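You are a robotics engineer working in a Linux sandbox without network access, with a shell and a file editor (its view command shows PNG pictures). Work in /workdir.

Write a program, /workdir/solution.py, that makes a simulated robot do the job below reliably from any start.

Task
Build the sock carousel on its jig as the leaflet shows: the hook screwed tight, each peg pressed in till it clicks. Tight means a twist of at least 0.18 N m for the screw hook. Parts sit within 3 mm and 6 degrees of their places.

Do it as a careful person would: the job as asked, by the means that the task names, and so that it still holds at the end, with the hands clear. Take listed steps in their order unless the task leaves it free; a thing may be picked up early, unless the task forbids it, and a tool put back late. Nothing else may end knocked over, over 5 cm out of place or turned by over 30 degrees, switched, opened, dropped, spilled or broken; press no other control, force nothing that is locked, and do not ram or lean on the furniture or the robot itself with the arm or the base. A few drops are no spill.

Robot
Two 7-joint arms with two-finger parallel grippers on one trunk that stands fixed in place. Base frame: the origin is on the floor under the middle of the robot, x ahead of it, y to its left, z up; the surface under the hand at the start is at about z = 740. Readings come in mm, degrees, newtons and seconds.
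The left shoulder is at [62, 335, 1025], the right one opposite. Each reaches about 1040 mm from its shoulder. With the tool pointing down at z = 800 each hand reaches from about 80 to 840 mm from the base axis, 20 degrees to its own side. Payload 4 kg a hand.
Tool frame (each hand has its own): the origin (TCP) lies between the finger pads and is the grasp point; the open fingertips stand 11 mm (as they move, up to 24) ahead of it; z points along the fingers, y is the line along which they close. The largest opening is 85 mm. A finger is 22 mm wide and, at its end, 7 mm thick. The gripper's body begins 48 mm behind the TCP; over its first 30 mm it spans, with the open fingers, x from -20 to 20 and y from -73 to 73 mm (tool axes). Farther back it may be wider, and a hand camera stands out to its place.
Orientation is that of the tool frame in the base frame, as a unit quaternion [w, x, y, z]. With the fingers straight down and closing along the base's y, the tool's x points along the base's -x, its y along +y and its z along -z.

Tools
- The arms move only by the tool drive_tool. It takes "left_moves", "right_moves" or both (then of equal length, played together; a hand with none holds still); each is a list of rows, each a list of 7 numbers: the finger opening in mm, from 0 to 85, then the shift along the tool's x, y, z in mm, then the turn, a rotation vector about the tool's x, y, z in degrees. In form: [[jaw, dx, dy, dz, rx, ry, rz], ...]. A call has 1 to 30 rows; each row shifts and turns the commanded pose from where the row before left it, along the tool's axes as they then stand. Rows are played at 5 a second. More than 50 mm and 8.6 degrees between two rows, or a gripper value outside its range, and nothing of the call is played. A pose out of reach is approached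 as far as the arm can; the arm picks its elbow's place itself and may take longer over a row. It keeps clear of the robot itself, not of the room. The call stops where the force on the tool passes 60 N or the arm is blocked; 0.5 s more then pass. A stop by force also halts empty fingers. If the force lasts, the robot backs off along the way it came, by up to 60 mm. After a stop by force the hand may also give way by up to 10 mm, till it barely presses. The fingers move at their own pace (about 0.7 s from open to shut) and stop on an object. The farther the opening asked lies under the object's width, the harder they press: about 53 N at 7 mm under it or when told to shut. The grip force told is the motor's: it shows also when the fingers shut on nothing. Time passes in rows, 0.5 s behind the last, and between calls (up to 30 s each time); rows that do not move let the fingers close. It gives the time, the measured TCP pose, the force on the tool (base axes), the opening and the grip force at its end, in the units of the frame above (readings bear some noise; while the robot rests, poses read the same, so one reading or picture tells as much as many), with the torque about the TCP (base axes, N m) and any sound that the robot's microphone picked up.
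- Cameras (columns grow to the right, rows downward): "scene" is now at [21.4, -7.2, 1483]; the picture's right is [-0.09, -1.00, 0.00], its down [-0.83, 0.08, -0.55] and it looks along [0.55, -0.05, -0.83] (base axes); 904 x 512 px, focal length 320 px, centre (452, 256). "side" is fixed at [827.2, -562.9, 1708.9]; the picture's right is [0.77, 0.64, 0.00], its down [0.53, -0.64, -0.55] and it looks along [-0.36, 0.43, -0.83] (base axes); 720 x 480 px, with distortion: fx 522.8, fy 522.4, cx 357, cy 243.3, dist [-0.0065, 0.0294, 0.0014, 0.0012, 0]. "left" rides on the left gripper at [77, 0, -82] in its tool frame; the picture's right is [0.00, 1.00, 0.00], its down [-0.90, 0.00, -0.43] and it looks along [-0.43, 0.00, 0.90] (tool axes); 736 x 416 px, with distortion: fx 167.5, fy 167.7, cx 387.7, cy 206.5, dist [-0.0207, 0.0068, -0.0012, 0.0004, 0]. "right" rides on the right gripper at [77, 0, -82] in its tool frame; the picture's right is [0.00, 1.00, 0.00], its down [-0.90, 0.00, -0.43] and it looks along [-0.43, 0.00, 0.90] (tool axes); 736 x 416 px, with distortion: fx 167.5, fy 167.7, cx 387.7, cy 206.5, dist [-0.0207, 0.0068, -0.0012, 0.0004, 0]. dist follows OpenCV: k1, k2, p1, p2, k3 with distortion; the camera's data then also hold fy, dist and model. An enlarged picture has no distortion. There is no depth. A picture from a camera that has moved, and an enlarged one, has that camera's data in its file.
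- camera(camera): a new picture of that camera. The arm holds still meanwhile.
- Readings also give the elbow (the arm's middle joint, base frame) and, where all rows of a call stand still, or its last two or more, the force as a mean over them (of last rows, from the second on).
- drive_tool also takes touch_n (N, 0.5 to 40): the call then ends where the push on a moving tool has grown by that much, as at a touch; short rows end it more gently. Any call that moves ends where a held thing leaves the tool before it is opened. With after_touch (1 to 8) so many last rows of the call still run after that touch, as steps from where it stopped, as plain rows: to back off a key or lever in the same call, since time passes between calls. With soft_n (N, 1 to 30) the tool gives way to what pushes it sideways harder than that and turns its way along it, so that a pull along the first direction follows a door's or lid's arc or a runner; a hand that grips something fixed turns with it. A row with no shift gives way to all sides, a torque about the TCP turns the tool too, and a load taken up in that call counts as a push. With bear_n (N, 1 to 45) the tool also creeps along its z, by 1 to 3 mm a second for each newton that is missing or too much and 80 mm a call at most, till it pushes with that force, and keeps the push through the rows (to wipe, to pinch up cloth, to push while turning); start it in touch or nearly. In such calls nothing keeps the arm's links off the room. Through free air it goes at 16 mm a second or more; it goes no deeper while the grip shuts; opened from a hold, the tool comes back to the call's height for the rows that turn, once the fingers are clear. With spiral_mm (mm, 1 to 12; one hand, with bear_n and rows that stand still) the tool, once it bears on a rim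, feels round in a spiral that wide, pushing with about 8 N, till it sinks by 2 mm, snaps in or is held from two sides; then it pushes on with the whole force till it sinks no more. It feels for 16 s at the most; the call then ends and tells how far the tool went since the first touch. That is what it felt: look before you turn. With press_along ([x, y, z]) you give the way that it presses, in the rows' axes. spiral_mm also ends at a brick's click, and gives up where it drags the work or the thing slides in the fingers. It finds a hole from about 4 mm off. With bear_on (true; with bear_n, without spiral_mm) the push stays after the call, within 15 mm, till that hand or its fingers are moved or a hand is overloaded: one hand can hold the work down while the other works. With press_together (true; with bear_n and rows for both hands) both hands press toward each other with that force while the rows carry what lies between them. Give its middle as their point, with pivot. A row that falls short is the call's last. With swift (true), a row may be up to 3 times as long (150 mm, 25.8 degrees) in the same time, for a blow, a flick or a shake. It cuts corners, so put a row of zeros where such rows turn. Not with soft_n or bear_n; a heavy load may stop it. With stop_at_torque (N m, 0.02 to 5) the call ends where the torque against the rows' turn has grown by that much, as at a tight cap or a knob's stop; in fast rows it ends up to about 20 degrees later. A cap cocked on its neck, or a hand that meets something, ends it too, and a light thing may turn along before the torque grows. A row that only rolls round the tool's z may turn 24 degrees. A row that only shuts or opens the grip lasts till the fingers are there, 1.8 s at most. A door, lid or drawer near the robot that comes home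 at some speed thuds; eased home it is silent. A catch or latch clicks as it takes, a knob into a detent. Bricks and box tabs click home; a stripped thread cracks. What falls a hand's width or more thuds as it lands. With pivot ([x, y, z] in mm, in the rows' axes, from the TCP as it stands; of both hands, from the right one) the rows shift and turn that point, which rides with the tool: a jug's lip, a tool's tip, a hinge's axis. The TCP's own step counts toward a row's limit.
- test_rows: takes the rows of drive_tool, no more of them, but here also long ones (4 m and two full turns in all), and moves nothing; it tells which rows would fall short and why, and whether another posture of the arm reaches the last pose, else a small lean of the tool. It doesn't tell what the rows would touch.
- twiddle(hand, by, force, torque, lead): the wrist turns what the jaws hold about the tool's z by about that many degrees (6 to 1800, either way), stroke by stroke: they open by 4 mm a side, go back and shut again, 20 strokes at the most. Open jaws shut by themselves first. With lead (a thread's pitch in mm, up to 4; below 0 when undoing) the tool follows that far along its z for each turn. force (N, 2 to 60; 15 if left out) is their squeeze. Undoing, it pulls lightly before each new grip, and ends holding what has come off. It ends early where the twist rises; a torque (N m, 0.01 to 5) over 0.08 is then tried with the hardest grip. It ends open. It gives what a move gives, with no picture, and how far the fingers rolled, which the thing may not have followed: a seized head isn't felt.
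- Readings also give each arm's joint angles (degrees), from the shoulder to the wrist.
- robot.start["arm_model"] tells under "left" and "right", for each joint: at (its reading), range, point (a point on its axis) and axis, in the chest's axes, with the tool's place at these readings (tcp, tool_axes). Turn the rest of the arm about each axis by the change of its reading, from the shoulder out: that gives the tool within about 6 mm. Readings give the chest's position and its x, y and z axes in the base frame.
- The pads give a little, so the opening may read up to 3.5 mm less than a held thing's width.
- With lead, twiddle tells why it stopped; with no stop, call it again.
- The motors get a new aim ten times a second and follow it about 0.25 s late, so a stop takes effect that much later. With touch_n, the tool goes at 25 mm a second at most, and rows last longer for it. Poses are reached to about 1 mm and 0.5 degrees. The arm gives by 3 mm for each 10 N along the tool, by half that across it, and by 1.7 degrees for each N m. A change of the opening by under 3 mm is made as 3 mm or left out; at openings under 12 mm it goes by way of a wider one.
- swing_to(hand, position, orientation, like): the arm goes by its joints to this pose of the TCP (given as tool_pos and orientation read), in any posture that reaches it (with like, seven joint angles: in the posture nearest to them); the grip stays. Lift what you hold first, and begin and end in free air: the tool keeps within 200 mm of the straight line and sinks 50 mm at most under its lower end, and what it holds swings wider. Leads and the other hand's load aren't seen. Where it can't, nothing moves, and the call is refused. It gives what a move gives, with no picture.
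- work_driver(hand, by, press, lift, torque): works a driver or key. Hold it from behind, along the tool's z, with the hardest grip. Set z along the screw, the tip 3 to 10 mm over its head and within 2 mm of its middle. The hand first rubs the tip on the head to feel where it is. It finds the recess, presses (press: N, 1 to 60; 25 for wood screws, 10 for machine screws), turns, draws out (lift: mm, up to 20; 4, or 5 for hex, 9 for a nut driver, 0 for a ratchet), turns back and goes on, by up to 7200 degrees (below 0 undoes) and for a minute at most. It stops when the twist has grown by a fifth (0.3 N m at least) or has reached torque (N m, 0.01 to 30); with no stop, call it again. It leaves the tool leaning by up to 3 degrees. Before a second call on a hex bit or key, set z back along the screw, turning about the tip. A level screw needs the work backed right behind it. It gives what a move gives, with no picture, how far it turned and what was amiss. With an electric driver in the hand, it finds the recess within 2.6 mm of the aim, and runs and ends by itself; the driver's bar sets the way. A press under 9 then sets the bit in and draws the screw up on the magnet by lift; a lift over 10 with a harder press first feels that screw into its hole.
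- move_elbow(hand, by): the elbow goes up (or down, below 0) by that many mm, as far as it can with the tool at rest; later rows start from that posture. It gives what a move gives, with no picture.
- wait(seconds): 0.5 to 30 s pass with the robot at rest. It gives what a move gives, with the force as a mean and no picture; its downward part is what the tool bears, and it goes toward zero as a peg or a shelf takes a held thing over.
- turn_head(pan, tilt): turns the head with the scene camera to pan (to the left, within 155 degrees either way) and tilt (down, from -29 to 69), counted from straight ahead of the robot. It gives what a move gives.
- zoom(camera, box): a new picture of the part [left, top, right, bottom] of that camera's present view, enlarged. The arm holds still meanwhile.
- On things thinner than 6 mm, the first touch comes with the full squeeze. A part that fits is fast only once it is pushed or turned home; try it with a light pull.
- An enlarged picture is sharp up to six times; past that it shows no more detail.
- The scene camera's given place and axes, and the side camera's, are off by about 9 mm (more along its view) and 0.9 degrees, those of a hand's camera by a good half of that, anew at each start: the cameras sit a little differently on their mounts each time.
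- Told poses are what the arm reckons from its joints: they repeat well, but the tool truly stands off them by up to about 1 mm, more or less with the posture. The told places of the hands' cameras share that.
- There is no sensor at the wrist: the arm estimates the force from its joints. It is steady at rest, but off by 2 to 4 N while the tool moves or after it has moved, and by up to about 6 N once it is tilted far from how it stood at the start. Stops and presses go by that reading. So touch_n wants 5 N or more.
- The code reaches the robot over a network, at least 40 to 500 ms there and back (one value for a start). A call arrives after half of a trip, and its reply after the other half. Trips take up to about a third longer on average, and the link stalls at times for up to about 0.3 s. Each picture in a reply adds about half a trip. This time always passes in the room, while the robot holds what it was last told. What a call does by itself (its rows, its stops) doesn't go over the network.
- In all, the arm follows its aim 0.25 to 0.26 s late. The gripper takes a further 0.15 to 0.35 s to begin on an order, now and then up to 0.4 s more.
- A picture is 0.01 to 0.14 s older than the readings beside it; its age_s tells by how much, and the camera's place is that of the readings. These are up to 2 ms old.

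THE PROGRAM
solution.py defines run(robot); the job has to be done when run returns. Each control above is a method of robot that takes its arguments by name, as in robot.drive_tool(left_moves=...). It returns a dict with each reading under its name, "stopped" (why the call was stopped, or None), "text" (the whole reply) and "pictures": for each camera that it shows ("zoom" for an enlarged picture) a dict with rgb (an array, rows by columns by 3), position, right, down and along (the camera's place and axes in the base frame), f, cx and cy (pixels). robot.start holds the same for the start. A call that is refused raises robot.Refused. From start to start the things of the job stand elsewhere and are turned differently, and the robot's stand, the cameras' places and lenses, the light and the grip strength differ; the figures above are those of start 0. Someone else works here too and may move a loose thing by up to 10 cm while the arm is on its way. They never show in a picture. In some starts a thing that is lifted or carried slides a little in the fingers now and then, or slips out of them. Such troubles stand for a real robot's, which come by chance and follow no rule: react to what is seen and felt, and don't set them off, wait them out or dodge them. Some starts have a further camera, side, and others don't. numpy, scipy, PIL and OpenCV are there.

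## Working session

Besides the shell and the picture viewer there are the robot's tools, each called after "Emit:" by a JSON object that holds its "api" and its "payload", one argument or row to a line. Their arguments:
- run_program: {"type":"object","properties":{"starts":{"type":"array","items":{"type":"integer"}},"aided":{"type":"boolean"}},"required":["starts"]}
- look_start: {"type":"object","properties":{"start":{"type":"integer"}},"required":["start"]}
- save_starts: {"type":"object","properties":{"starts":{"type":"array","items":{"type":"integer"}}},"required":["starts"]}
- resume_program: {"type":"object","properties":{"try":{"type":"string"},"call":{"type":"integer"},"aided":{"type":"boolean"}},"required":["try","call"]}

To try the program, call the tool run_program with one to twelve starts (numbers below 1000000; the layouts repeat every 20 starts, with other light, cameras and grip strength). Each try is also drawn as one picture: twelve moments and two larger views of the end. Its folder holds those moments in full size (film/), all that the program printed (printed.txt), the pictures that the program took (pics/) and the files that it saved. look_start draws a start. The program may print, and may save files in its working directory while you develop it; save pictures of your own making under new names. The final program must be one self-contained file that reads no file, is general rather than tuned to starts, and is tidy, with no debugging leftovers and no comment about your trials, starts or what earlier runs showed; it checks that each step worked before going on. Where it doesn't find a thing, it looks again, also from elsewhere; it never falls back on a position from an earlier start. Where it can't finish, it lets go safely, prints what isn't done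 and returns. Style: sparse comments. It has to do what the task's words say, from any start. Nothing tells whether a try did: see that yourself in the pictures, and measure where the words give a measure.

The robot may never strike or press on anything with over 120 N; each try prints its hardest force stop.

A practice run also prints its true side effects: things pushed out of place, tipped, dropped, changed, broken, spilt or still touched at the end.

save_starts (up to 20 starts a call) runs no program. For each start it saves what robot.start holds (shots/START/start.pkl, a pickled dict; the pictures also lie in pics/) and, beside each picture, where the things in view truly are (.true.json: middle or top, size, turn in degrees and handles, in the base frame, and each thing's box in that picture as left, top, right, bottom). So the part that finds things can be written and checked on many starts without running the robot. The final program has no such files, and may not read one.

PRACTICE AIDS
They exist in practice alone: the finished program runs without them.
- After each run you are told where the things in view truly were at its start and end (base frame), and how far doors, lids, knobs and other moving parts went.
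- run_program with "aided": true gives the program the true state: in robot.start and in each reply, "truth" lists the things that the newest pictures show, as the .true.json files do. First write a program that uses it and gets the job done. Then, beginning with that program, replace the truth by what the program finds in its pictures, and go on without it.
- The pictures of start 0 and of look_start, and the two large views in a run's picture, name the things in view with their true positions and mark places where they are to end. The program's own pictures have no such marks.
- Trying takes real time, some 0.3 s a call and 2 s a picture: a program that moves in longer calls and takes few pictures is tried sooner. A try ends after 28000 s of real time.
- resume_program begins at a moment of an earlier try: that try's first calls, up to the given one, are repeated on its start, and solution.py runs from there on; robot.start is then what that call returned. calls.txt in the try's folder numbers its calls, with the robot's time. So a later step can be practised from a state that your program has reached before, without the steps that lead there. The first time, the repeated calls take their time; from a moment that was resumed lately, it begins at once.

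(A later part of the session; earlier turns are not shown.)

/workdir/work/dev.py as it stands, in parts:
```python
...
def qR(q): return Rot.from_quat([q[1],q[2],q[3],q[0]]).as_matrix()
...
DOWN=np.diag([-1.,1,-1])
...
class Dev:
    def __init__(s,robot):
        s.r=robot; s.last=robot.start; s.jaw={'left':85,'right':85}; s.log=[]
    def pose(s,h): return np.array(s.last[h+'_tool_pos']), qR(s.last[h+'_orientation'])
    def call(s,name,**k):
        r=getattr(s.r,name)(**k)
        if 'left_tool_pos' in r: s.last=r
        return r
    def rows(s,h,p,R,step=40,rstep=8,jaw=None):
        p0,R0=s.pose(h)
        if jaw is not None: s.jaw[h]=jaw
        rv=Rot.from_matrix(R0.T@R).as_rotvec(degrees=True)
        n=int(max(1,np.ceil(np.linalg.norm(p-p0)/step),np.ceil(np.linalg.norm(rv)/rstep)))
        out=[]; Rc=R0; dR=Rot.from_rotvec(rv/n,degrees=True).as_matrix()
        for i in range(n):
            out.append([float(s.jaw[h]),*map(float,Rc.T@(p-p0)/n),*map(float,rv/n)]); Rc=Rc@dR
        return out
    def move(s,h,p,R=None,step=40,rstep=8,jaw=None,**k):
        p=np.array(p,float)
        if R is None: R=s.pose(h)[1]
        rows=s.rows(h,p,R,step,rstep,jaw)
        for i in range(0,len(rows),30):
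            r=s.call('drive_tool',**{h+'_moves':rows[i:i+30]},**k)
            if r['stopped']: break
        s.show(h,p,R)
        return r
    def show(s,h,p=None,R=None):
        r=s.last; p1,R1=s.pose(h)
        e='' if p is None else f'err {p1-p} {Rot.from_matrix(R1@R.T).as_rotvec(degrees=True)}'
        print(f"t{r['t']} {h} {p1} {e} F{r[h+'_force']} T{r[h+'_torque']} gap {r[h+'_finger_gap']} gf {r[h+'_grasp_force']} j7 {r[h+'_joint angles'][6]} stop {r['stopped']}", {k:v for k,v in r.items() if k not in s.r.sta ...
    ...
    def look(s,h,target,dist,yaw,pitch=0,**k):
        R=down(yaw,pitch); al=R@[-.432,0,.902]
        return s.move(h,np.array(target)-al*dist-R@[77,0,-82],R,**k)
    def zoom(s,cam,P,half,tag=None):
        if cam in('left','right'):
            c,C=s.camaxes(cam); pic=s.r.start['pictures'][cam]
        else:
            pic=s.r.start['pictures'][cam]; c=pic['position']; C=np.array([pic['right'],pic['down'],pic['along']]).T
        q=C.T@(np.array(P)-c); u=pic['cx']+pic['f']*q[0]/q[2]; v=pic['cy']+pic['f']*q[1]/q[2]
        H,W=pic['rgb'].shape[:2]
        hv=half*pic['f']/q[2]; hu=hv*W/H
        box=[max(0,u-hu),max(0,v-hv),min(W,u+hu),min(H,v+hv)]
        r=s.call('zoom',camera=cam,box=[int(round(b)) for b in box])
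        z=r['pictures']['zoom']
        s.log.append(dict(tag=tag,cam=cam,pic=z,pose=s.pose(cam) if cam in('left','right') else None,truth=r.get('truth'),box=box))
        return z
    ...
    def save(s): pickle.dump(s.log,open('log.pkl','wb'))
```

```bash
cd /workdir; cat > work/c1.py <<'E'
import sys; sys.path.insert(0,'work')
from dev import *
L=pickle.load(open('runs/005_start0/log.pkl','rb'))
for i,e in enumerate(L):
    z=e['pic']; p,R=e['pose']; C=np.array([z['right'],z['down'],z['along']]).T
    print(i,e['tag'],e['cam'],R.T@(z['position']-p),Rot.from_matrix(R.T@C).as_euler('xyz',degrees=True),z['f'],z['cx'],z['cy'],e.get('box') and np.round(e['box']))
for i in range(20):
    s=pickle.load(open(f'shots/{i}/start.pkl','rb')); o=[]
    for h in ('left','right'):
        z=s['pictures'][h]; p=np.array(s[h+'_tool_pos']); R=qR(s[h+'_orientation']); C=np.array([z['right'],z['down'],z['along']]).T
        o+=[R.T@(z['position']-p),Rot.from_matrix(R.T@C).as_euler('xyz',degrees=True),z['cx'],z['cy']]
    if i<6: print(*o)
E
python3 work/c1.py
```

```text
0 hub right [ 76.78  -0.39 -80.51] [-25.63   0.04  90.04] 1020.4 280.1 137.2 [342. 184. 462. 252.]
1 hub right [ 77.35  -0.42 -80.88] [-25.48  -0.04  90.11] 936.9 369.1 210.4 [322. 169. 453. 243.]
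2 hub right [ 76.87  -0.03 -81.14] [-25.48   0.1   90.19] 926.4 366.2 202.1 [322. 170. 454. 245.]
3 hook right [ 76.17  -1.1  -80.13] [-25.55   0.06  90.1 ] 922.8 369.3 207.4 [321. 169. 454. 244.]
4 hook right [ 77.35  -0.45 -80.37] [-25.51   0.15  89.91] 913.6 366.5 210.3 [321. 168. 455. 244.]
5 cover right [ 76.57   0.62 -81.05] [-25.59  -0.2   90.22] 936.9 369.1 207.7 [322. 170. 453. 243.]
6 arm left [ 76.8    0.2  -82.06] [-25.52   0.15  90.02] 790.5 368.9 207.5 [310. 163. 465. 250.]
7 arm left [ 76.72   0.12 -81.44] [-25.6    0.04  90.02] 779.3 369.1 207.5 [309. 162. 466. 251.]
8 jig left [ 76.38   0.28 -81.85] [-25.47   0.06  90.01] 314.6 367.0 205.9 [196.  98. 581. 316.]
9 jigc left [ 76.34   0.28 -81.76] [-25.47   0.05  89.98] 1021.7 366.3 204.7 [328. 173. 448. 241.]
10 jig left [ 76.63  -0.02 -82.29] [-25.5    0.    89.98] 312.5 369.8 204.9 [193.  98. 581. 317.]
11 jigc left [ 76.43  -0.12 -82.3 ] [-25.44  -0.    89.99] 1007.4 369.5 183.4 [327. 176. 448. 245.]
12 jig left [ 76.19   0.31 -81.64] [-25.63  -0.13  90.1 ] 314.6 368.9 205.9 [195.  98. 580. 316.]
13 jigc left [ 76.26   0.38 -81.64] [-25.62  -0.11  90.16] 1014.6 369.5 180.3 [327. 177. 448. 245.]
14 jig left [ 76.25   0.66 -81.6 ] [-25.53   0.03  90.08] 314.0 369.8 207.8 [194.  97. 580. 315.]
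15 jigc left [ 76.11   0.52 -81.6 ] [-25.53   0.02  90.04] 1014.6 375.3 192.5 [326. 175. 447. 243.]
16 jig left [ 76.73  -0.   -82.13] [-25.31   0.21  90.  ] 312.4 367.9 208.7 [194.  96. 582. 315.]
17 jigc left [ 76.73  -0.   -82.23] [-25.3    0.22  90.  ] 1014.6 363.1 192.5 [328. 175. 449. 243.]
18 None left [ 76.73  -0.   -82.33] [-25.31   0.23  90.  ] 167.5 387.7 206.5 None
[ 76.74   0.25 -82.15] [-25.54   0.02  90.02] 387.7 206.5 [ 77.   -0.1 -80.7] [-25.59   0.02  90.01] 387.7 206.5
[ 77.   -0.1 -81.9] [-25.47   0.04  89.97] 387.7 206.5 [ 76.76   0.29 -80.65] [-25.49   0.09  89.98] 387.7 206.5
[ 76.7   -0.25 -82.  ] [-25.59  -0.02  90.08] 387.7 206.5 [ 77.3    0.15 -80.2 ] [-25.6   -0.04  90.05] 387.7 206.5
[ 77.3   0.  -81.8] [-25.49   0.02  89.92] 387.7 206.5 [ 76.58  -0.54 -80.31] [-25.4    0.08  89.95] 387.7 206.5
[ 77.4    0.05 -82.1 ] [-25.54   0.    89.9 ] 387.7 206.5 [ 76.44   0.41 -80.05] [-25.49   0.05  89.92] 387.7 206.5
[ 76.4  -0.5 -82.1] [-25.44  -0.13  89.89] 387.7 206.5 [ 77.34   0.26 -80.25] [-25.49  -0.2   89.94] 387.7 206.5
```

```bash
cd /workdir; cat > work/c2.py <<'E'
import sys; sys.path.insert(0,'work')
from dev import *
L=pickle.load(open('runs/005_start0/log.pkl','rb'))
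def ray(i,u,v):
    z=L[i]['pic']; d=z['along']+z['right']*(u-z['cx'])/z['f']+z['down']*(v-z['cy'])/z['f']
    return z['position'],d/np.linalg.norm(d)
def tri(*obs):
    A=np.zeros((3,3));b=np.zeros(3)
    for o in obs:
        c,d=ray(*o); M=np.eye(3)-np.outer(d,d); A+=M;b+=M@c
    return np.linalg.solve(A,b)
def onz(i,u,v,z):
    c,d=ray(i,u,v); return c+d*(z-c[2])/d[2]
print('corner',tri((8,245,89),(10,221,50)),tri((8,510,88),(10,540,47)))
print('screw',tri((8,376,109),(10,379,77),(12,457,117)),tri((8,267,222),(10,268,197),(12,282,118)),tri((8,488,219),(10,489,195),(12,438,262)),tri((8,379,330),(10,379,285),(12,299,263)))
print('key',tri((8,380,224),(10,380,232),(12,370,234)))
print('fork tips',tri((8,229,118),(10,212,133)),tri((8,268,76),(10,257,86)))
E
python3 work/c2.py; P=runs/005_start0/pics; python3 - <<'E'
import cv2,numpy as np
P='/workdir/runs/005_start0/pics/'
a=cv2.imread(P+'038_zoom.png'); b=cv2.imread(P+'031_zoom.png')
c=[a[20:100,310:430],a[170:280,170:290],a[280:380,310:430],b[60:160,215:335]]
c=[cv2.resize(x,None,fx=5,fy=5,interpolation=cv2.INTER_CUBIC) for x in c]
M=np.zeros((1100,1200,3),np.uint8)
for k,x in enumerate(c): M[k//2*550:k//2*550+x.shape[0],k%2*600:k%2*600+600]=x
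cv2.imwrite('/workdir/work/a.png',M)
E
```

```text
corner [401.39 -62.64 752.63] [399.55 173.21 746.25]
screw [418.76  53.15 754.99] [517.13 -43.22 754.05] [516.26 151.4  753.11] [611.82  54.97 757.62]
key [515.35  53.65 818.66]
fork tips [446.31 -45.92 823.96] [420.32 -17.14 826.19]
```

View /workdir/work/a.png

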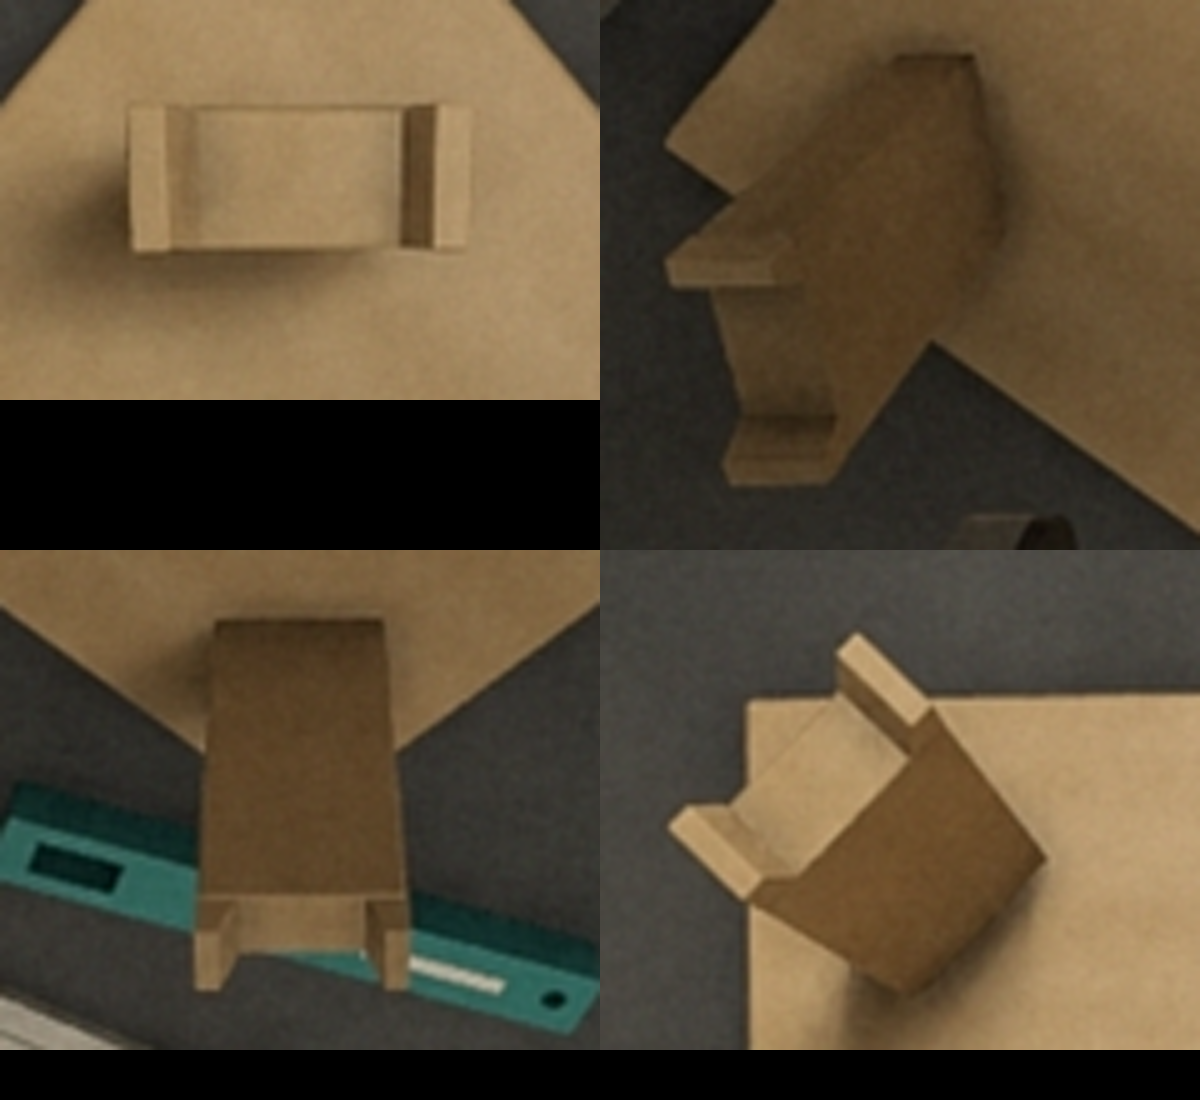

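```bash
cd /workdir; python3 - <<'E'
s=open('work/dev.py').read()
s=s.replace("s.r=robot; s.last=robot.start;","s.r=robot; s.last=robot.start; s.cmd={h:(np.array(s.last[h+'_tool_pos']),DOWN.copy()) for h in('left','right')};")
s=s.replace("        p0,R0=s.pose(h)\n        if jaw","        p0,R0=s.cmd[h]\n        if jaw")
s=s.replace("        if R is None: R=s.pose(h)[1]\n","        if R is None: R=s.cmd[h][1]\n")
s=s.replace("        s.show(h,p,R)\n        return r","        s.cmd[h]=(p,R)\n        if r['stopped'] or 'out of reach' in r['text']: s.cmd[h]=s.pose(h)\n        s.show(h,p,R)\n        return r")
s=s.replace("pose=s.pose(cam) if cam in('left','right') else None,","pose=s.pose(cam) if cam in('left','right') else None,cmd=s.cmd.get(cam),")
s=s.replace("        if 'left_tool_pos' in r: s.last=r\n","        if 'left_tool_pos' in r: s.last=r\n")
open('work/dev.py','w').write(s)
E
cat > work/e2.py <<'E'
def run(robot):
    d=Dev(robot); J=np.array([515.5,54,800])
    def shot(h,tag='jig'):
        z=d.zoom(h,J,125,tag); p,R=d.cmd[h]; C=np.array([z['right'],z['down'],z['along']]).T
        print('   cam-cmd',R.T@(z['position']-p),Rot.from_matrix(R.T@C).as_euler('xyz',degrees=True))
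    d.move('right',[437,-350,1050])
    for yaw,pitch,dist in [(0,20,260),(0,0,220),(45,-20,220),(90,0,260),(135,20,220),(180,10,260),(225,0,220),(270,10,260)]:
        d.look('left',J,dist,yaw,pitch); shot('left'); d.zoom('left',J+[0,0,15],35,'key')
    d.look('left',J,260,180,0);d.look('left',J,260,90,0);d.look('left',J,260,0,0); shot('left')
    p,R=d.cmd['left']
    for dx in [.2,.2,.2,.2,-.2,-.2,-.2,-.2,0,1,-1]:
        p=p+[dx,dx,0]; d.move('left',p); shot('left','small')
    d.move('left',[450,380,1050])
    for yaw,pitch,dist in [(0,10,260),(-45,-20,220),(-90,0,260),(-135,20,220),(-180,10,260),(-225,0,220),(-270,10,260)]:
        d.look('right',J,dist,yaw,pitch); shot('right'); d.zoom('right',J+[0,0,15],35,'key')
    d.save()
E
cat work/dev.py work/e2.py > solution.py
```

```text
(no output)
```

Emit:
{"api": "run_program", "payload": {
  "starts": [0],
  "aided": true
}}

```text
start 0: the program ran to its end; ended at 73 s after 73 calls; force stops 0; side effects: none; picture: runs/006_start0/film.png
truly, at the start (base frame, mm): carousel hub middle [621.0, -120.0, 763.0], turned 48.0 degrees; carousel arm middle [403.0, 220.0, 746.0], turned 57.0 degrees; carousel arm middle [657.0, 194.0, 746.0], turned -67.0 degrees; carousel arm middle [517.0, 270.0, 746.0], turned -108.0 degrees; carousel arm middle [725.0, 437.0, 746.0], turned -78.0 degrees; hub cover middle [487.0, -458.0, 745.0], turned 24.0 degrees; red hanging peg middle [410.0, -183.0, 787.0], turned -87.0 degrees; yellow hanging peg middle [473.0, -229.0, 787.0], turned -87.0 degrees; red hanging peg middle [475.0, -279.0, 787.0], turned -87.0 degrees; yellow hanging peg middle [419.0, -333.0, 787.0], turned -87.0 degrees; red hanging peg middle [413.0, -233.0, 787.0], turned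 -87.0 degrees; yellow hanging peg middle [470.0, -179.0, 787.0], turned -87.0 degrees; red hanging peg middle [416.0, -283.0, 787.0], turned -87.0 degrees; yellow hanging peg middle [478.0, -329.0, 787.0], turned -87.0 degrees; screw hook middle [581.0, -246.0, 751.0], turned 168.0 degrees; peg rest middle [444.0, -256.0, 775.0], turned -87.0 degrees
truly, at the end (base frame, mm): carousel hub middle [621.0, -120.0, 763.0], turned 48.0 degrees; carousel arm middle [403.0, 220.0, 746.0], turned 57.0 degrees; carousel arm middle [657.0, 194.0, 746.0], turned -67.0 degrees; carousel arm middle [517.0, 270.0, 746.0], turned -108.0 degrees; carousel arm middle [725.0, 437.0, 746.0], turned -78.0 degrees; hub cover middle [487.0, -458.0, 745.0], turned 24.0 degrees; red hanging peg middle [410.0, -183.0, 787.0], turned -87.0 degrees; yellow hanging peg middle [473.0, -229.0, 787.0], turned -87.0 degrees; red hanging peg middle [475.0, -279.0, 787.0], turned -87.0 degrees; yellow hanging peg middle [419.0, -333.0, 787.0], turned -87.0 degrees; red hanging peg middle [413.0, -233.0, 787.0], turned -87.0 degrees; yellow hanging peg middle [470.0, -179.0, 787.0], turned -87.0 degrees; red hanging peg middle [416.0, -283.0, 787.0], turned -87.0 degrees; yellow hanging peg middle [478.0, -329.0, 787.0], turned -87.0 degrees; screw hook middle [581.0, -246.0, 751.0], turned 168.0 degrees; peg rest middle [444.0, -256.0, 775.0], turned -87.0 degrees
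err [ 0.12 -0.4  -0.32] [ 0.   -0.23  0.11] F[0.8, 1.5, -1.9] T[-0.2, 0.17, 0.04] gap 85.3 gf 0.0 j7 133.3 stop None {}
   cam-cmd [ 76.48  -0.1  -81.28] [-25.75   0.02  89.89]
t44.6 left [480.3  53.8 952.1] err [ 0.12 -0.2  -0.42] [ 0.   -0.23  0.11] F[0.8, 1.5, -1.9] T[-0.23, 0.17, 0.07] gap 85.3 gf 0.1 j7 133.3 stop None {'left_mean force': [0.79, 1.5, -1.9], 'right_mean force': [0.33, -0.49, -0.06]}
   cam-cmd [ 76.48  -0.1  -81.38] [-25.75   0.02  89.89]
t46.0 left [481.9  54.7 952.3] err [ 0.72 -0.3  -0.22] [ 0.   -0.23  0.11] F[-0.3, 0.0, -2.1] T[-0.06, -0.09, 0.1] gap 85.3 gf 0.0 j7 133.5 stop None {}
   cam-cmd [ 76.28  -0.1  -81.28] [-25.73   0.01  89.88]
t47.4 left [480.3  53.7 952.4] err [ 0.12 -0.3  -0.12] [-0.11 -0.23  0.23] F[-0.5, -0.5, -1.0] T[0.06, -0.07, 0.08] gap 85.3 gf 0.0 j7 133.3 stop None {}
   cam-cmd [ 76.68  -0.2  -81.08] [-25.75   0.01  89.9 ]
t50.5 left [ 449.   380.1 1049.3] err [-1.   0.1 -0.7] [-0.11 -0.23  0.11] F[1.9, 0.5, 0.1] T[-0.12, 0.16, 0.07] gap 85.3 gf 0.0 j7 175.3 stop None {}
t54.2 right [507.3  53.3 956.7] err [ 0.1  -0.7   0.36] [ 0.24 -0.02  0.09] F[0.8, -0.8, 1.0] T[0.19, 0.18, 0.04] gap 85.3 gf 0.1 j7 119.4 stop None {}
   cam-cmd [ 76.91  -1.4  -80.84] [-25.62   0.19  89.9 ]
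t57.2 right [475.7  93.2 904. ] err [ 0.35 -0.95  0.75] [-0.13  0.01  0.34] F[0.6, 0.4, -0.2] T[0.03, 0.37, -0.06] gap 85.3 gf 0.0 j7 55.6 stop None {}
   cam-cmd [ 75.81  -1.06 -80.75] [-25.72   0.02  89.93]
t61.1 right [515.1  88.5 952.2] err [-0.4  -0.82 -0.32] [-0.08  0.08 -0.  ] F[-0.3, -1.0, -0.1] T[0.19, 0.05, 0.17] gap 85.3 gf 0.0 j7 29.5 stop None {}
   cam-cmd [ 75.78  -0.5  -80.48] [-25.55   0.05  90.  ]
t64.1 right [499.1  36.8 915.7] err [-0.23 -1.03  0.11] [ 0.01  0.18 -0.08] F[-0.6, 0.5, 0.6] T[0.09, -0.26, 0.0] gap 85.3 gf 0.0 j7 -20.9 stop None {}
   cam-cmd [ 75.85   0.71 -80.74] [-25.58  -0.04  89.97]
t66.8 right [523.6  54.1 956.1] err [-0.2   0.1  -0.24] [ 0.24  0.13 -0.09] F[-0.7, 0.6, -0.1] T[-0.05, -0.07, 0.2] gap 85.3 gf 0.1 j7 -57.0 stop None {}
   cam-cmd [ 76.31   0.5  -80.33] [-25.4   -0.21  90.04]
t69.6 right [527.9  40.6 916.1] err [-0.36 -0.64 -0.34] [ 0.26  0.02 -0.18] F[0.6, 0.3, 1.0] T[0.04, 0.21, 0.09] gap 85.3 gf 0.0 j7 -90.5 stop None {}
   cam-cmd [ 77.35   1.34 -80.26] [-25.61  -0.16  90.05]
t72.4 right [514.9  44.7 954.9] err [-0.6  -1.   -1.44] [ 0.1  -0.15  0.09] F[1.1, 0.3, 0.7] T[0.09, 0.3, 0.06] gap 85.3 gf 0.1 j7 -134.8 stop None {}
   cam-cmd [ 77.96   0.8  -79.33] [-25.65  -0.29  89.79]
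```

```bash
cd /workdir; head -50 runs/006_start0/printed.txt | sed 's/F\[.*j7/j7/' | cut -c1-150
```

```text
t0.9 right [ 437.4 -349.7 1050. ] err [0.4 0.3 0. ] [0.11 0.   0.11] j7 141.2 stop None {}
t2.5 left [534.2  53.2 956.2] err [-0.27 -0.8   0.8 ] [0.   0.15 0.  ] j7 146.0 stop None {}
   cam-cmd [ 76.8    0.   -81.55] [-25.53   0.08  89.98]
t4.7 left [496.9  53.7 916.3] err [-0.56 -0.3  -0.14] [ 0.11 -0.46  0.34] j7 131.0 stop None {}
   cam-cmd [ 77.56  -0.7  -81.76] [-25.93   0.13  89.78]
t7.7 left [475.6  13.8 903. ] err [ 0.25 -0.05 -0.25] [0.01 0.04 0.27] j7 69.2 stop None {}
   cam-cmd [ 76.47  -0.28 -81.63] [-25.51  -0.03  89.87]
t10.7 left [515.7  18.4 952.7] err [ 0.2  -0.28  0.18] [-0.24  0.08  0.  ] j7 51.9 stop None {}
   cam-cmd [ 76.48  -0.4  -81.78] [-25.42  -0.19  90.07]
t13.7 left [499.5  70.7 915.8] err [0.17 0.53 0.21] [-0.2  -0.23  0.21] j7 24.9 stop None {}
   cam-cmd [ 76.4   -0.49 -82.88] [-25.23  -0.21  89.98]
t16.4 left [523.8  53.6 956.7] err [ 0.   -0.4   0.36] [-0.26 -0.1   0.32] j7 -27.5 stop None {}
   cam-cmd [ 76.92  -0.2  -82.05] [-25.33   0.11  89.82]
t19.2 left [528.2  66.3 916.6] err [-0.06 -0.46  0.16] [-0.15  0.06  0.28] j7 -60.7 stop None {}
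   cam-cmd [ 77.07  -0.07 -81.26] [-25.59   0.09  89.88]
t22.0 left [515.   62.3 956. ] err [-0.5   0.   -0.34] [ 0.06 -0.18  0.23] j7 -108.4 stop None {}
   cam-cmd [ 77.07  -0.6  -81.21] [-25.43   0.21  89.79]
t26.0 left [550.7  54.3 951.9] err [-0.12  0.3  -0.62] [ 0.11 -0.23 -0.11] j7 -22.0 stop None {}
t29.1 left [515.2  19.2 952.7] err [-0.3   0.52  0.18] [ 0.24 -0.41 -0.16] j7 53.0 stop None {}
t32.3 left [480.6  53.8 951.9] err [ 0.42 -0.2  -0.62] [ 0.   -0.23 -0.11] j7 133.5 stop None {}
   cam-cmd [ 76.48   0.1  -81.48] [-25.74  -0.01  89.93]
t33.7 left [480.7  53.5 952.1] err [ 0.32 -0.7  -0.42] [ 0.   -0.23  0.11] j7 133.3 stop None {}
   cam-cmd [ 76.58  -0.2  -81.38] [-25.74   0.01  89.87]
t35.0 left [480.8  54.8 952. ] err [ 0.22  0.4  -0.52] [ 0.   -0.11  0.11] j7 133.4 stop None {}
   cam-cmd [ 76.88   0.6  -81.48] [-25.75   0.01  89.88]
t36.4 left [480.7  54.7 952.1] err [-0.08  0.1  -0.42] [ 0.   -0.23  0.11] j7 133.4 stop None {}
   cam-cmd [ 77.08   0.3  -81.38] [-25.75   0.02  89.88]
t37.8 left [480.7  54.7 952.1] err [-0.28 -0.1  -0.42] [ 0.   -0.23  0.11] j7 133.4 stop None {}
   cam-cmd [ 77.28   0.1  -81.48] [-25.75   0.02  89.88]
t39.2 left [480.8  54.7 952.1] err [ 0.02  0.1  -0.42] [ 0.   -0.23  0.11] j7 133.4 stop None {}
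   cam-cmd [ 77.08   0.3  -81.48] [-25.75   0.02  89.88]
t40.5 left [480.7  54.7 952.1] err [ 0.12  0.3  -0.42] [ 0.   -0.23  0.11] j7 133.4 stop None {}
   cam-cmd [ 76.88   0.5  -81.38] [-25.75   0.02  89.88]
t41.9 left [480.8  54.7 952.1] err [ 0.42  0.5  -0.42] [ 0.   -0.23  0.11] j7 133.4 stop None {}
   cam-cmd [ 76.68   0.7  -81.48] [-25.75   0.02  89.88]
t43.3 left [480.3  53.6 952.2] err [ 0.12 -0.4  -0.32] [ 0.   -0.23  0.11] j7 133.3 stop None {}
   cam-cmd [ 76.48  -0.1  -81.28] [-25.75   0.02  89.89]
t44.6 left [480.3  53.8 952.1] err [ 0.12 -0.2  -0.42] [ 0.   -0.23  0.11] j7 133.3 stop None {'left_mean force': [0.79, 1.5, -1.9], 'right_mean force
   cam-cmd [ 76.48  -0.1  -81.38] [-25.75   0.02  89.89]
t46.0 left [481.9  54.7 952.3] err [ 0.72 -0.3  -0.22] [ 0.   -0.23  0.11] j7 133.5 stop None {}
   cam-cmd [ 76.28  -0.1  -81.28] [-25.73   0.01  89.88]
t47.4 left [480.3  53.7 952.4] err [ 0.12 -0.3  -0.12] [-0.11 -0.23  0.23] j7 133.3 stop None {}
   cam-cmd [ 76.68  -0.2  -81.08] [-25.75   0.01  89.9 ]
t50.5 left [ 449.   380.1 1049.3] err [-1.   0.1 -0.7] [-0.11 -0.23  0.11] j7 175.3 stop None {}
t54.2 right [507.3  53.3 956.7] err [ 0.1  -0.7   0.36] [ 0.24 -0.02  0.09] j7 119.4 stop None {}
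   cam-cmd [ 76.91  -1.4  -80.84] [-25.62   0.19  89.9 ]
t57.2 right [475.7  93.2 904. ] err [ 0.35 -0.95  0.75] [-0.13  0.01  0.34] j7 55.6 stop None {}
   cam-cmd [ 75.81  -1.06 -80.75] [-25.72   0.02  89.93]
t61.1 right [515.1  88.5 952.2] err [-0.4  -0.82 -0.32] [-0.08  0.08 -0.  ] j7 29.5 stop None {}
   cam-cmd [ 75.78  -0.5  -80.48] [-25.55   0.05  90.  ]
```

```bash
cd /workdir; mkdir -p src; cat > src/a_geo.py <<'E'
"""Builds the sock carousel: hub, four arms, cover, hook, red pegs, yellow pegs.

Lengths are mm, angles degrees. A pose is a 4x4 matrix in the base frame.
"""
import cv2
import numpy as np
from scipy.spatial.transform import Rotation

TABLE = 740.0


# ---------------------------------------------------------------- poses

def shift(x=0.0, y=0.0, z=0.0):
    T = np.eye(4)
    T[:3, 3] = x, y, z
    return T


def turn(x=0.0, y=0.0, z=0.0):
    T = np.eye(4)
    T[:3, :3] = Rotation.from_rotvec([x, y, z], degrees=True).as_matrix()
    return T


def nudge(v):
    return shift(*v[:3]) @ turn(*v[3:])


def inv(T):
    return np.linalg.inv(T)


def apply(T, P):
    return np.asarray(P, float) @ T[:3, :3].T + T[:3, 3]


def rotvec(T):
    return Rotation.from_matrix(T[:3, :3]).as_rotvec(degrees=True)


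def heading(T):
    return np.degrees(np.arctan2(T[1, 0], T[0, 0]))


def tilt(T):
    return np.degrees(np.arccos(np.clip(T[2, 2], -1, 1)))


def wrap(a, period=360.0):
    return (a + period / 2) % period - period / 2


def unit(v):
    return v / np.maximum(np.linalg.norm(v, axis=-1, keepdims=True), 1e-9)


def apart(A, B):
    return np.linalg.norm(A[:3, 3] - B[:3, 3]), np.linalg.norm(rotvec(inv(A) @ B))


FLIP = turn(y=180)


# ---------------------------------------------------------------- shapes

class Shape:
    """Edges to be seen, tubes whose outline is seen, and convex solids that hide things."""

    def __init__(self, step=1.5):
        self.step = step
        self.points, self.tangents = np.zeros((0, 3)), np.zeros((0, 3))
        self.cores, self.axes, self.radii = np.zeros((0, 3)), np.zeros((0, 3)), np.zeros(0)
        self.solids = []

    def _along(self, a, b):
        a, b = np.array(a, float), np.array(b, float)
        n = int(np.linalg.norm(b - a) / self.step + 0.37) + 1
        return a + np.outer((np.arange(n) + 1) / (n + 1), b - a), np.tile(unit(b - a), (n, 1))

    def _edge(self, points, tangents):
        self.points = np.vstack([self.points, points])
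        self.tangents = np.vstack([self.tangents, tangents])

    def line(self, a, b):
        self._edge(*self._along(a, b))

    def rectangle(self, x0, x1, y0, y1, z):
        corners = [(x0, y0, z), (x1, y0, z), (x1, y1, z), (x0, y1, z)]
        for k in range(4):
            self.line(corners[k - 1], corners[k])

    def arc(self, x, y, z, r, start=0.0, end=360.0):
        n = max(8, int(np.radians(end - start) * r / self.step + 0.37))
        a = np.radians(start + (end - start) * (np.arange(n) + 0.5) / n)
        c, s = np.cos(a), np.sin(a)
        self._edge(np.c_[x + r * c, y + r * s, z + 0 * a], np.c_[-s, c, 0 * a])

    def tube(self, a, b, r):
        cores, axes = self._along(a, b)
        self.cores = np.vstack([self.cores, cores])
        self.axes = np.vstack([self.axes, axes])
        self.radii = np.r_[self.radii, np.full(len(cores), r)]

    def prism(self, outline, z0, z1):
        a = np.array(outline, float)
        e = np.roll(a, -1, 0) - a
        n = unit(np.c_[e[:, 1], -e[:, 0], 0 * e[:, 0]])
        sides = np.c_[n, -(n[:, :2] * a).sum(1)]
        self.solids.append(np.vstack([sides, [0, 0, 1, -z1], [0, 0, -1, z0]]))

    def block(self, x0, x1, y0, y1, z0, z1):
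        self.prism([(x0, y0), (x1, y0), (x1, y1), (x0, y1)], z0, z1)

    def drum(self, x, y, r, z0, z1, sides=16):
        a = np.arange(sides) * 2 * np.pi / sides
        self.prism(np.c_[x + r * np.cos(a), y + r * np.sin(a)], z0, z1)

    def box(self, x0, x1, y0, y1, z0, z1, foot=True):
        self.block(x0, x1, y0, y1, z0, z1)
        self.rectangle(x0, x1, y0, y1, z1)
        if foot:
            self.rectangle(x0, x1, y0, y1, z0)
        for x in (x0, x1):
            for y in (y0, y1):
                self.line((x, y, z0), (x, y, z1))

    def cylinder(self, x, y, r, z0, z1, foot=True):
        self.drum(x, y, r, z0, z1, 24 if r > 10 else 8)
        self.arc(x, y, z1, r)
        if foot:
            self.arc(x, y, z0, r)
        self.tube((x, y, z0), (x, y, z1), r)

    def add(self, other, T=np.eye(4), edges=True):
        if edges:
            self._edge(apply(T, other.points), other.tangents @ T[:3, :3].T)
            self.cores = np.vstack([self.cores, apply(T, other.cores)])
            self.axes = np.vstack([self.axes, other.axes @ T[:3, :3].T])
            self.radii = np.r_[self.radii, other.radii]
        back = inv(T)
        self.solids += [planes @ back for planes in other.solids]
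        return self

    def edges(self, eye):
        ray = eye - self.cores
        ray -= self.axes * (ray * self.axes).sum(1, keepdims=True)
        sine = (self.radii / np.maximum(np.linalg.norm(ray, axis=1), self.radii + 0.1))[:, None]
        ray = unit(ray)
        side = np.cross(self.axes, ray) * np.sqrt(1 - sine ** 2)
        r = self.radii[:, None]
        rims = [self.cores + r * (ray * sine + s * side) for s in (1, -1)]
        return np.vstack([self.points, *rims]), np.vstack([self.tangents, self.axes, self.axes])

    def hides(self, eye, points, margin=-0.3):
        hidden = np.zeros(len(points), bool)
        ray = points - eye
        for planes in self.solids:
            height = planes[:, :3] @ eye + planes[:, 3] - margin
            rate = ray @ planes[:, :3].T
            t = -height / np.where(np.abs(rate) < 1e-9, 1e-9, rate)
            enter = np.where(rate < 0, t, 0).max(1)
            leave = np.where(rate >= 0, t, 1).min(1)
            hidden |= enter < np.minimum(leave, 1)
        return hidden

    def clearance(self, points):
        gaps = [(points @ planes[:, :3].T + planes[:, 3]).max(1) for planes in self.solids]
        return np.min(gaps, axis=0)


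E
cat > src/c_view.py <<'E'
# ---------------------------------------------------------------- pictures

class View:
    """An enlarged picture with its camera; `mask` holds what stands in the way."""

    def __init__(self, picture, mount=np.eye(4), mask=None):
        self.rgb = picture["rgb"]
        self.f = picture["f"]
        self.centre = np.array([picture["cx"], picture["cy"]])
        self.told = camera_pose(picture)
        self.pose = self.told @ mount
        self.mask = mask or Shape()
        self.size = np.array(self.rgb.shape[1::-1])
        self.tone = np.log(cv2.GaussianBlur(self.rgb.astype(np.float32), (0, 0), 0.9) + 25)

    @property
    def eye(self):
        return self.pose[:3, 3]

    def project(self, points):
        q = (points - self.eye) @ self.pose[:3, :3]
        return self.centre + self.f * q[..., :2] / np.maximum(q[..., 2:], 1.0)

    def rays(self, pixels):
        q = (np.asarray(pixels, float) - self.centre) / self.f
        return np.concatenate([q, np.ones_like(q[..., :1])], -1) @ self.pose[:3, :3].T

    def on_level(self, pixels, z):
        rays = self.rays(pixels)
        return self.eye + rays * (z - self.eye[2]) / np.minimum(rays[..., 2:], -1e-3)

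    def inside(self, pixels, border=3):
        return ((pixels > border) & (pixels < self.size - 1 - border)).all(-1)

    def sample(self, image, pixels):
        flat = pixels.reshape(len(pixels), -1, 2).astype(np.float32)
        parts = [cv2.remap(image, flat[k:k + 20000], None, cv2.INTER_LINEAR, borderMode=cv2.BORDER_REPLICATE)
                 for k in range(0, len(flat), 20000)]
        return np.concatenate(parts).reshape(pixels.shape[:-1] + image.shape[2:])

    def visible(self, shape, T):
        """Edge points of the shape at T that can be seen, in the shape's own frame."""
        eye = apply(inv(T), self.eye)
        points, tangents = shape.edges(eye)
        world = apply(T, points)
        keep = self.inside(self.project(world)) & ~shape.hides(eye, points)
        keep &= ~self.mask.hides(self.eye, world, 0.3)
        keep &= np.abs((unit(points - eye) * tangents).sum(1)) < 0.97
        return np.flatnonzero(keep), points[keep], tangents[keep]

    def normals(self, points, tangents):
        pixels = self.project(points)
        t = unit(self.project(points + 0.2 * tangents) - pixels)
        return pixels, np.stack([-t[..., 1], t[..., 0]], -1)

    def find_edges(self, points, tangents, reach):
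        """Looks across each edge, `reach` mm either way, for the picture's nearest strong edge."""
        pixels, normals = self.normals(points, tangents)
        scale = self.f / ((points - self.eye) @ self.pose[:3, 2])
        span = np.maximum(reach * scale, 2.0)[:, None]
        n = int(min(span.max(), 70)) + 2
        steps = np.arange(-n, n + 1.0)
        across = pixels[:, None] + steps[:, None] * normals[:, None]
        along = np.stack([normals[:, 1], -normals[:, 0]], -1)[:, None]
        tone = sum(self.sample(self.tone, across + k * along) for k in (-1.5, 0, 1.5)) / 3
        slope = np.linalg.norm(tone[:, 2:] - tone[:, :-2], axis=2) / 2
        mid, steps = slope[:, 1:-1], steps[2:-2]
        peak = (mid >= slope[:, :-2]) & (mid > slope[:, 2:]) & (np.abs(steps) <= span)
        worth = peak * np.minimum(mid, 0.12) * np.exp(-(steps / span) ** 2)
        best, row = worth.argmax(1), np.arange(len(points))
        a, b, c = slope[row, best], slope[row, best + 1], slope[row, best + 2]
        offset = steps[best] + np.clip((a - c) / np.minimum(2 * (a - 2 * b + c), -1e-9), -1, 1)
        weight = np.clip((b - 0.012) / 0.04, 0, 1) * (worth[row, best] > 0)
        return pixels + offset[:, None] * normals, normals / scale[:, None], weight


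def camera_pose(picture):
    T = np.eye(4)
    T[:3, :3] = Rotation.from_matrix(np.c_[picture["right"], picture["down"], picture["along"]]).as_matrix()
    T[:3, 3] = picture["position"]
    return T


def solve(stage, spread, reaches):
    """Fits parameters so that model edges meet picture edges.

    stage(v) sets the cameras and returns (view, shape, pose) triples; `spread` is how far each
    parameter may be expected to be from zero. Returns v and the share of edges that were met.
    """
    spread = np.asarray(spread, float)
    v = np.zeros(len(spread))
    share = 0.0
    for reach in reaches:
        pairs = []
        for view, shape, T in stage(v):
            _, points, tangents = view.visible(shape, T)
            if len(points):
                pairs.append((points, *view.find_edges(apply(T, points), tangents @ T[:3, :3].T, reach)))
            else:
                pairs.append((points, np.zeros((0, 2)), np.zeros((0, 2)), np.zeros(0)))
        weight = np.concatenate([pair[3] for pair in pairs])
        if len(weight) < 12:
            return v, 0.0

        def misses(u):
            return np.concatenate([((view.project(apply(T, points)) - pixels) * normals).sum(1)
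                                   for (view, _, T), (points, pixels, normals, _) in zip(stage(u), pairs)])

        miss = misses(v)
        slopes = np.stack([(misses(v + 0.01 * e) - miss) / 0.01 for e in np.eye(len(v))], 1)
        step, left = np.zeros(len(v)), miss
        for soft in (reach, reach / 2, reach / 4, reach / 4):
            w = weight / (1 + (left / soft) ** 2) ** 2 / max(reach / 2, 0.5) ** 2
            step = -np.linalg.solve(slopes.T @ (slopes * w[:, None]) + np.diag(spread ** -2),
                                    slopes.T @ (w * miss) + v / spread ** 2)
            left = miss + slopes @ step
        v = v + step
        share = np.mean((weight > 0.15) & (np.abs(left) < max(reach / 2, 0.4)))
    stage(v)
    return v, share


FLAT = (20, 20, 0, 0, 0, 20)
FINE = (1.5, 1.0, 0.7, 0.5)


def fit(views, shape, T, spread=FLAT, reaches=FINE):
    """Refines the pose T; `spread` is the freedom along and about the shape's own axes."""
    spread = np.asarray(spread, float)
    free = np.eye(6)[spread > 0]
    v, share = solve(lambda u: [(view, shape, T @ nudge(u @ free)) for view in views], spread[spread > 0], reaches)
    return T @ nudge(v @ free), share


E
cat > work/tk.py <<'E'
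import sys,glob,pickle,json,os
for f in sorted(glob.glob('/workdir/src/[a-y]_*.py')): exec(compile(open(f).read(),f,'exec'))
np.set_printoptions(precision=2, suppress=True, linewidth=200)
def draw(view,items,sc=1.0,reach=None):
    im=cv2.resize(view.rgb[:,:,::-1],None,fx=sc,fy=sc,interpolation=cv2.INTER_CUBIC).copy()
    for shape,T in items:
        _,p,t=view.visible(shape,T)
        for u in view.project(apply(T,p)):
            cv2.circle(im,tuple(np.round(((u+.5)*sc-.5)*16).astype(int)),12,(255,0,255),-1,cv2.LINE_AA,4)
    return im
def tile(ims,cols,out,sc=1):
    H=max(i.shape[0] for i in ims);W=max(i.shape[1] for i in ims)
    rows=(len(ims)+cols-1)//cols
    M=np.zeros((rows*H,cols*W,3),np.uint8)
    for k,i in enumerate(ims): M[k//cols*H:k//cols*H+i.shape[0],k%cols*W:k%cols*W+i.shape[1]]=i
    if sc!=1: M=cv2.resize(M,None,fx=sc,fy=sc,interpolation=cv2.INTER_AREA)
    cv2.imwrite(out,M)
def ps(T): return f"{T[:3,3]} rv{rotvec(T)}"
def fitdims(build,dims,free,stage,nv,spread,reaches):
    """stage(v)-> list of (view,T); joint fit of dims"""
    dims=dict(dims); v=np.zeros(nv); spread=np.r_[spread,np.full(len(free),3.)]
    for reach in reaches:
        sh=build(**dims); pairs=[]
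        for view,T in stage(v):
            idx,p,t=view.visible(sh,T)
            pairs.append((idx,apply(inv(T),view.eye),*view.find_edges(apply(T,p),t@T[:3,:3].T,reach)))
        weight=np.concatenate([p[-1] for p in pairs])
        def mis(u,s): return np.concatenate([((view.project(apply(T,s.edges(eye)[0][idx]))-px)*n).sum(1) for (view,T),(idx,eye,px,n,_) in zip(stage(u),pairs)])
        m=mis(v,sh); J=[(mis(v+.01*e,sh)-m)/.01 for e in np.eye(nv)]
        for k in free:
            for eps in (1e-4,-1e-4):
                s2=build(**{**dims,k:dims[k]+eps})
                if len(s2.points)==len(sh.points) and len(s2.cores)==len(sh.cores): break
            J.append((mis(v,s2)-m)/eps)
        J=np.stack(J,1); left=m
        for soft in (reach,reach/2,reach/4,reach/4):
            w=weight/(1+(left/soft)**2)**2/.25
            st=-np.linalg.solve(J.T@(J*w[:,None])+np.diag(spread**-2.),J.T@(w*m)+np.r_[v,np.zeros(len(free))]/spread**2); left=m+J@st
        v=v+st[:nv]
        for k,x in zip(free,st[nv:]): dims[k]+=x
    stage(v)
    print('median miss',np.median(np.abs(left[weight>.3])),'share',np.mean((weight>.15)&(np.abs(left)<.4)))
    print({k:round(float(x),2) for k,x in dims.items()})
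    return v,dims
E
cat > work/f1.py <<'E'
exec(open('/workdir/work/tk.py').read())
L=[e for e in pickle.load(open('runs/006_start0/log.pkl','rb')) if e['tag'] in('jig','key')]
def jig(b=115,bt=12,pr=22,ph=70,k=8,kh=78,r0=113,r1=127,fw=16.5,fh=80,eh=88,ei=10.5,eo=13,sr=97,ss=4.5,sz=12):
    s=Shape(3); q=Shape(3)
    s.box(-b,b,-b,b,0,bt,foot=False); 
    c=Shape(1.5); c.cylinder(0,0,pr,bt,ph); s.add(c)
    kk=Shape(1.); kk.box(-k,k,-k,k,ph,kh); s.add(kk,turn(z=45))
    q=Shape(2); q.block(r0,r1,-fw,fw,bt,fh); q.rectangle(r0,r1,-fw,fw,bt)
    for x in (r0,r1):
        q.line((x,-ei,fh),(x,ei,fh))
        for y in (-fw,fw): q.line((x,y,bt),(x,y,eh))
    for g in (1,-1):
        q.rectangle(r0,r1,*sorted((g*eo,g*fw)),eh); q.block(r0,r1,*sorted((g*eo,g*fw)),fh,eh); q.line((r0,g*ei,fh),(r1,g*ei,fh))
    w=Shape(1.5); w.arc(sr,0,sz,ss)
    for a in range(4): s.add(q,turn(z=45+90*a)); s.add(w,turn(z=90*a))
    return s
import inspect
D={k:p.default for k,p in inspect.signature(jig).parameters.items()}
V=[View(e['pic']) for e in L]
for v,e in zip(V,L):
    m=Shape(); 
    for g in (1,-1):
        m.block(-13,13,*sorted((g*41,g*56)),-40,13); m.block(-20,20,*sorted((g*30,g*75)),-70,-18)
    v.mask=Shape().add(m,v.told@inv(shift(77,0,-82)@turn(z=90)@turn(x=-25.5)))
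T0=shift(515.5,54,740)
def stage(u):
    for v,e in zip(V,L): v.pose=v.told@nudge(u[6:12] if e['cam']=='left' else u[12:18])
    return [(v,T0@nudge(u[:6])) for v in V]
if __name__=='__main__':
    u,D=fitdims(jig,D,['b'],stage,18,[10,10,10,1,1,5]+[5,5,5,1,1,1]*2,[8,8,6,4,3])
    print(u)
    ims=[draw(V[i],[(jig(**D),T0@nudge(u[:6]))]) for i in (0,4,5,12)]
    tile(ims,2,'work/a.png')
E
time python3 work/f1.py
```

```text
median miss 0.7356038049939566 share 0.2742287316921159
{'b': 122.47, 'bt': 12.0, 'pr': 22.0, 'ph': 70.0, 'k': 8.0, 'kh': 78.0, 'r0': 113.0, 'r1': 127.0, 'fw': 16.5, 'fh': 80.0, 'eh': 88.0, 'ei': 10.5, 'eo': 13.0, 'sr': 97.0, 'ss': 4.5, 'sz': 12.0}
[ -1.61  -3.59  -1.2    0.2    0.07  -0.34  -1.36  -4.4  -11.86  -0.09  -0.4    1.12  -2.65   0.58  -9.65  -0.34  -0.37  -0.03]
real	0m4.989s
user	0m4.535s
sys	0m0.402s
```

View /workdir/work/a.png

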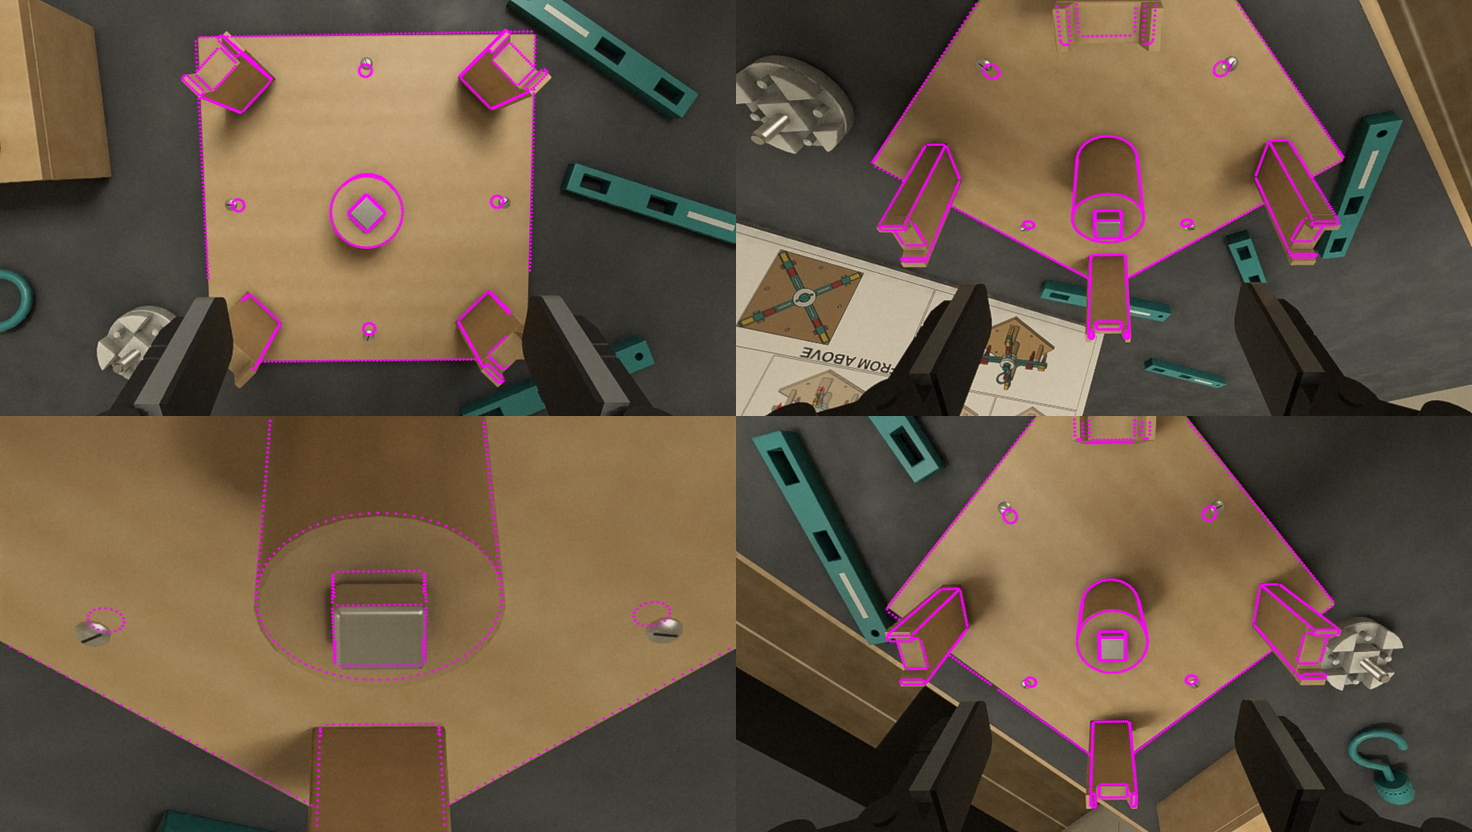

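```bash
cd /workdir; cat > work/f2.py <<'E'
__name__='x'
exec(open('/workdir/work/f1.py').read())
D.update(b=120,sr=100,ph=72,kh=79,fh=82,eh=90,fw=18,eo=14,ei=10.5)
u,D=fitdims(jig,D,[k for k in D if k!='bt'],stage,18,[10,10,10,1,1,5]+[5,5,5,1,1,1]*2,[8,8,6,4,3,3,2,2,2,1.5,1.5,1,1,1,.7,.7])
print(u)
sh=jig(**D); T=T0@nudge(u[:6])
for i in range(0,len(V)):
    if L[i]['tag']=='jig':
        vs=[V[i]]+([V[i+1]] if i+1<len(V) and L[i+1]['tag']=='key' else [])
        T2,s=fit(vs,sh,T@shift(z=0),(5,5,5,1,1,1)); print(i,L[i]['cam'],apply(T2,[0,0,78])-apply(T,[0,0,78]),rotvec(inv(T)@T2),round(s,2))
ims=[draw(V[i],[(sh,T)]) for i in (0,4,5,12)]
tile(ims,2,'work/a.png')
E
time python3 work/f2.py
```

```text
median miss 0.2747499993379511 share 0.5391435809430416
{'b': 119.17, 'bt': 12.0, 'pr': 21.79, 'ph': 69.46, 'k': 7.37, 'kh': 75.39, 'r0': 108.86, 'r1': 122.4, 'fw': 17.72, 'fh': 81.87, 'eh': 89.14, 'ei': 10.91, 'eo': 13.87, 'sr': 100.78, 'ss': 1.64, 'sz': 10.84}
[-0.97 -3.24  0.75  0.05 -0.24 -0.04 -1.99 -3.28 -6.06  0.   -0.21  0.4  -3.76 -0.2  -5.4  -0.53 -0.1  -0.13]
0 left [ 0.04  0.14 -0.1 ] [ 0.03  0.01 -0.02] 0.75
2 left [-0.05  0.05 -0.14] [-0.1   0.04  0.01] 0.78
4 left [-0.29 -0.36  0.62] [-0.05  0.16  0.02] 0.71
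6 left [-0.05  0.17 -0.1 ] [-0.02 -0.04 -0.01] 0.72
8 left [0.14 0.02 0.12] [-0.02  0.    0.  ] 0.81
10 left [0.16 0.07 0.15] [ 0.01  0.04 -0.  ] 0.76
12 left [ 0.18 -0.17 -0.25] [ 0.09  0.06 -0.05] 0.76
14 left [ 0.13 -0.04 -0.06] [-0.02  0.09 -0.01] 0.78
16 left [0.06 0.11 0.03] [-0.04  0.01  0.02] 0.73
17 right [-1.87 -0.57  1.7 ] [-0.02 -0.17 -0.03] 0.75
19 right [-2.85  0.91  0.5 ] [-0.18 -0.19  0.01] 0.67
21 right [-0.64  0.42  1.45] [-0.39  0.02 -0.09] 0.72
23 right [-0.51 -0.52  1.33] [-0.31  0.25 -0.08] 0.73
25 right [-0.03 -1.01  1.58] [-0.07  0.44 -0.1 ] 0.68
27 right [ 0.08 -1.93  1.49] [-0.    0.31 -0.01] 0.7
29 right [-1.2 -1.8  1.8] [ 0.21  0.1  -0.11] 0.65
real	0m14.157s
user	0m15.128s
sys	0m0.367s
```

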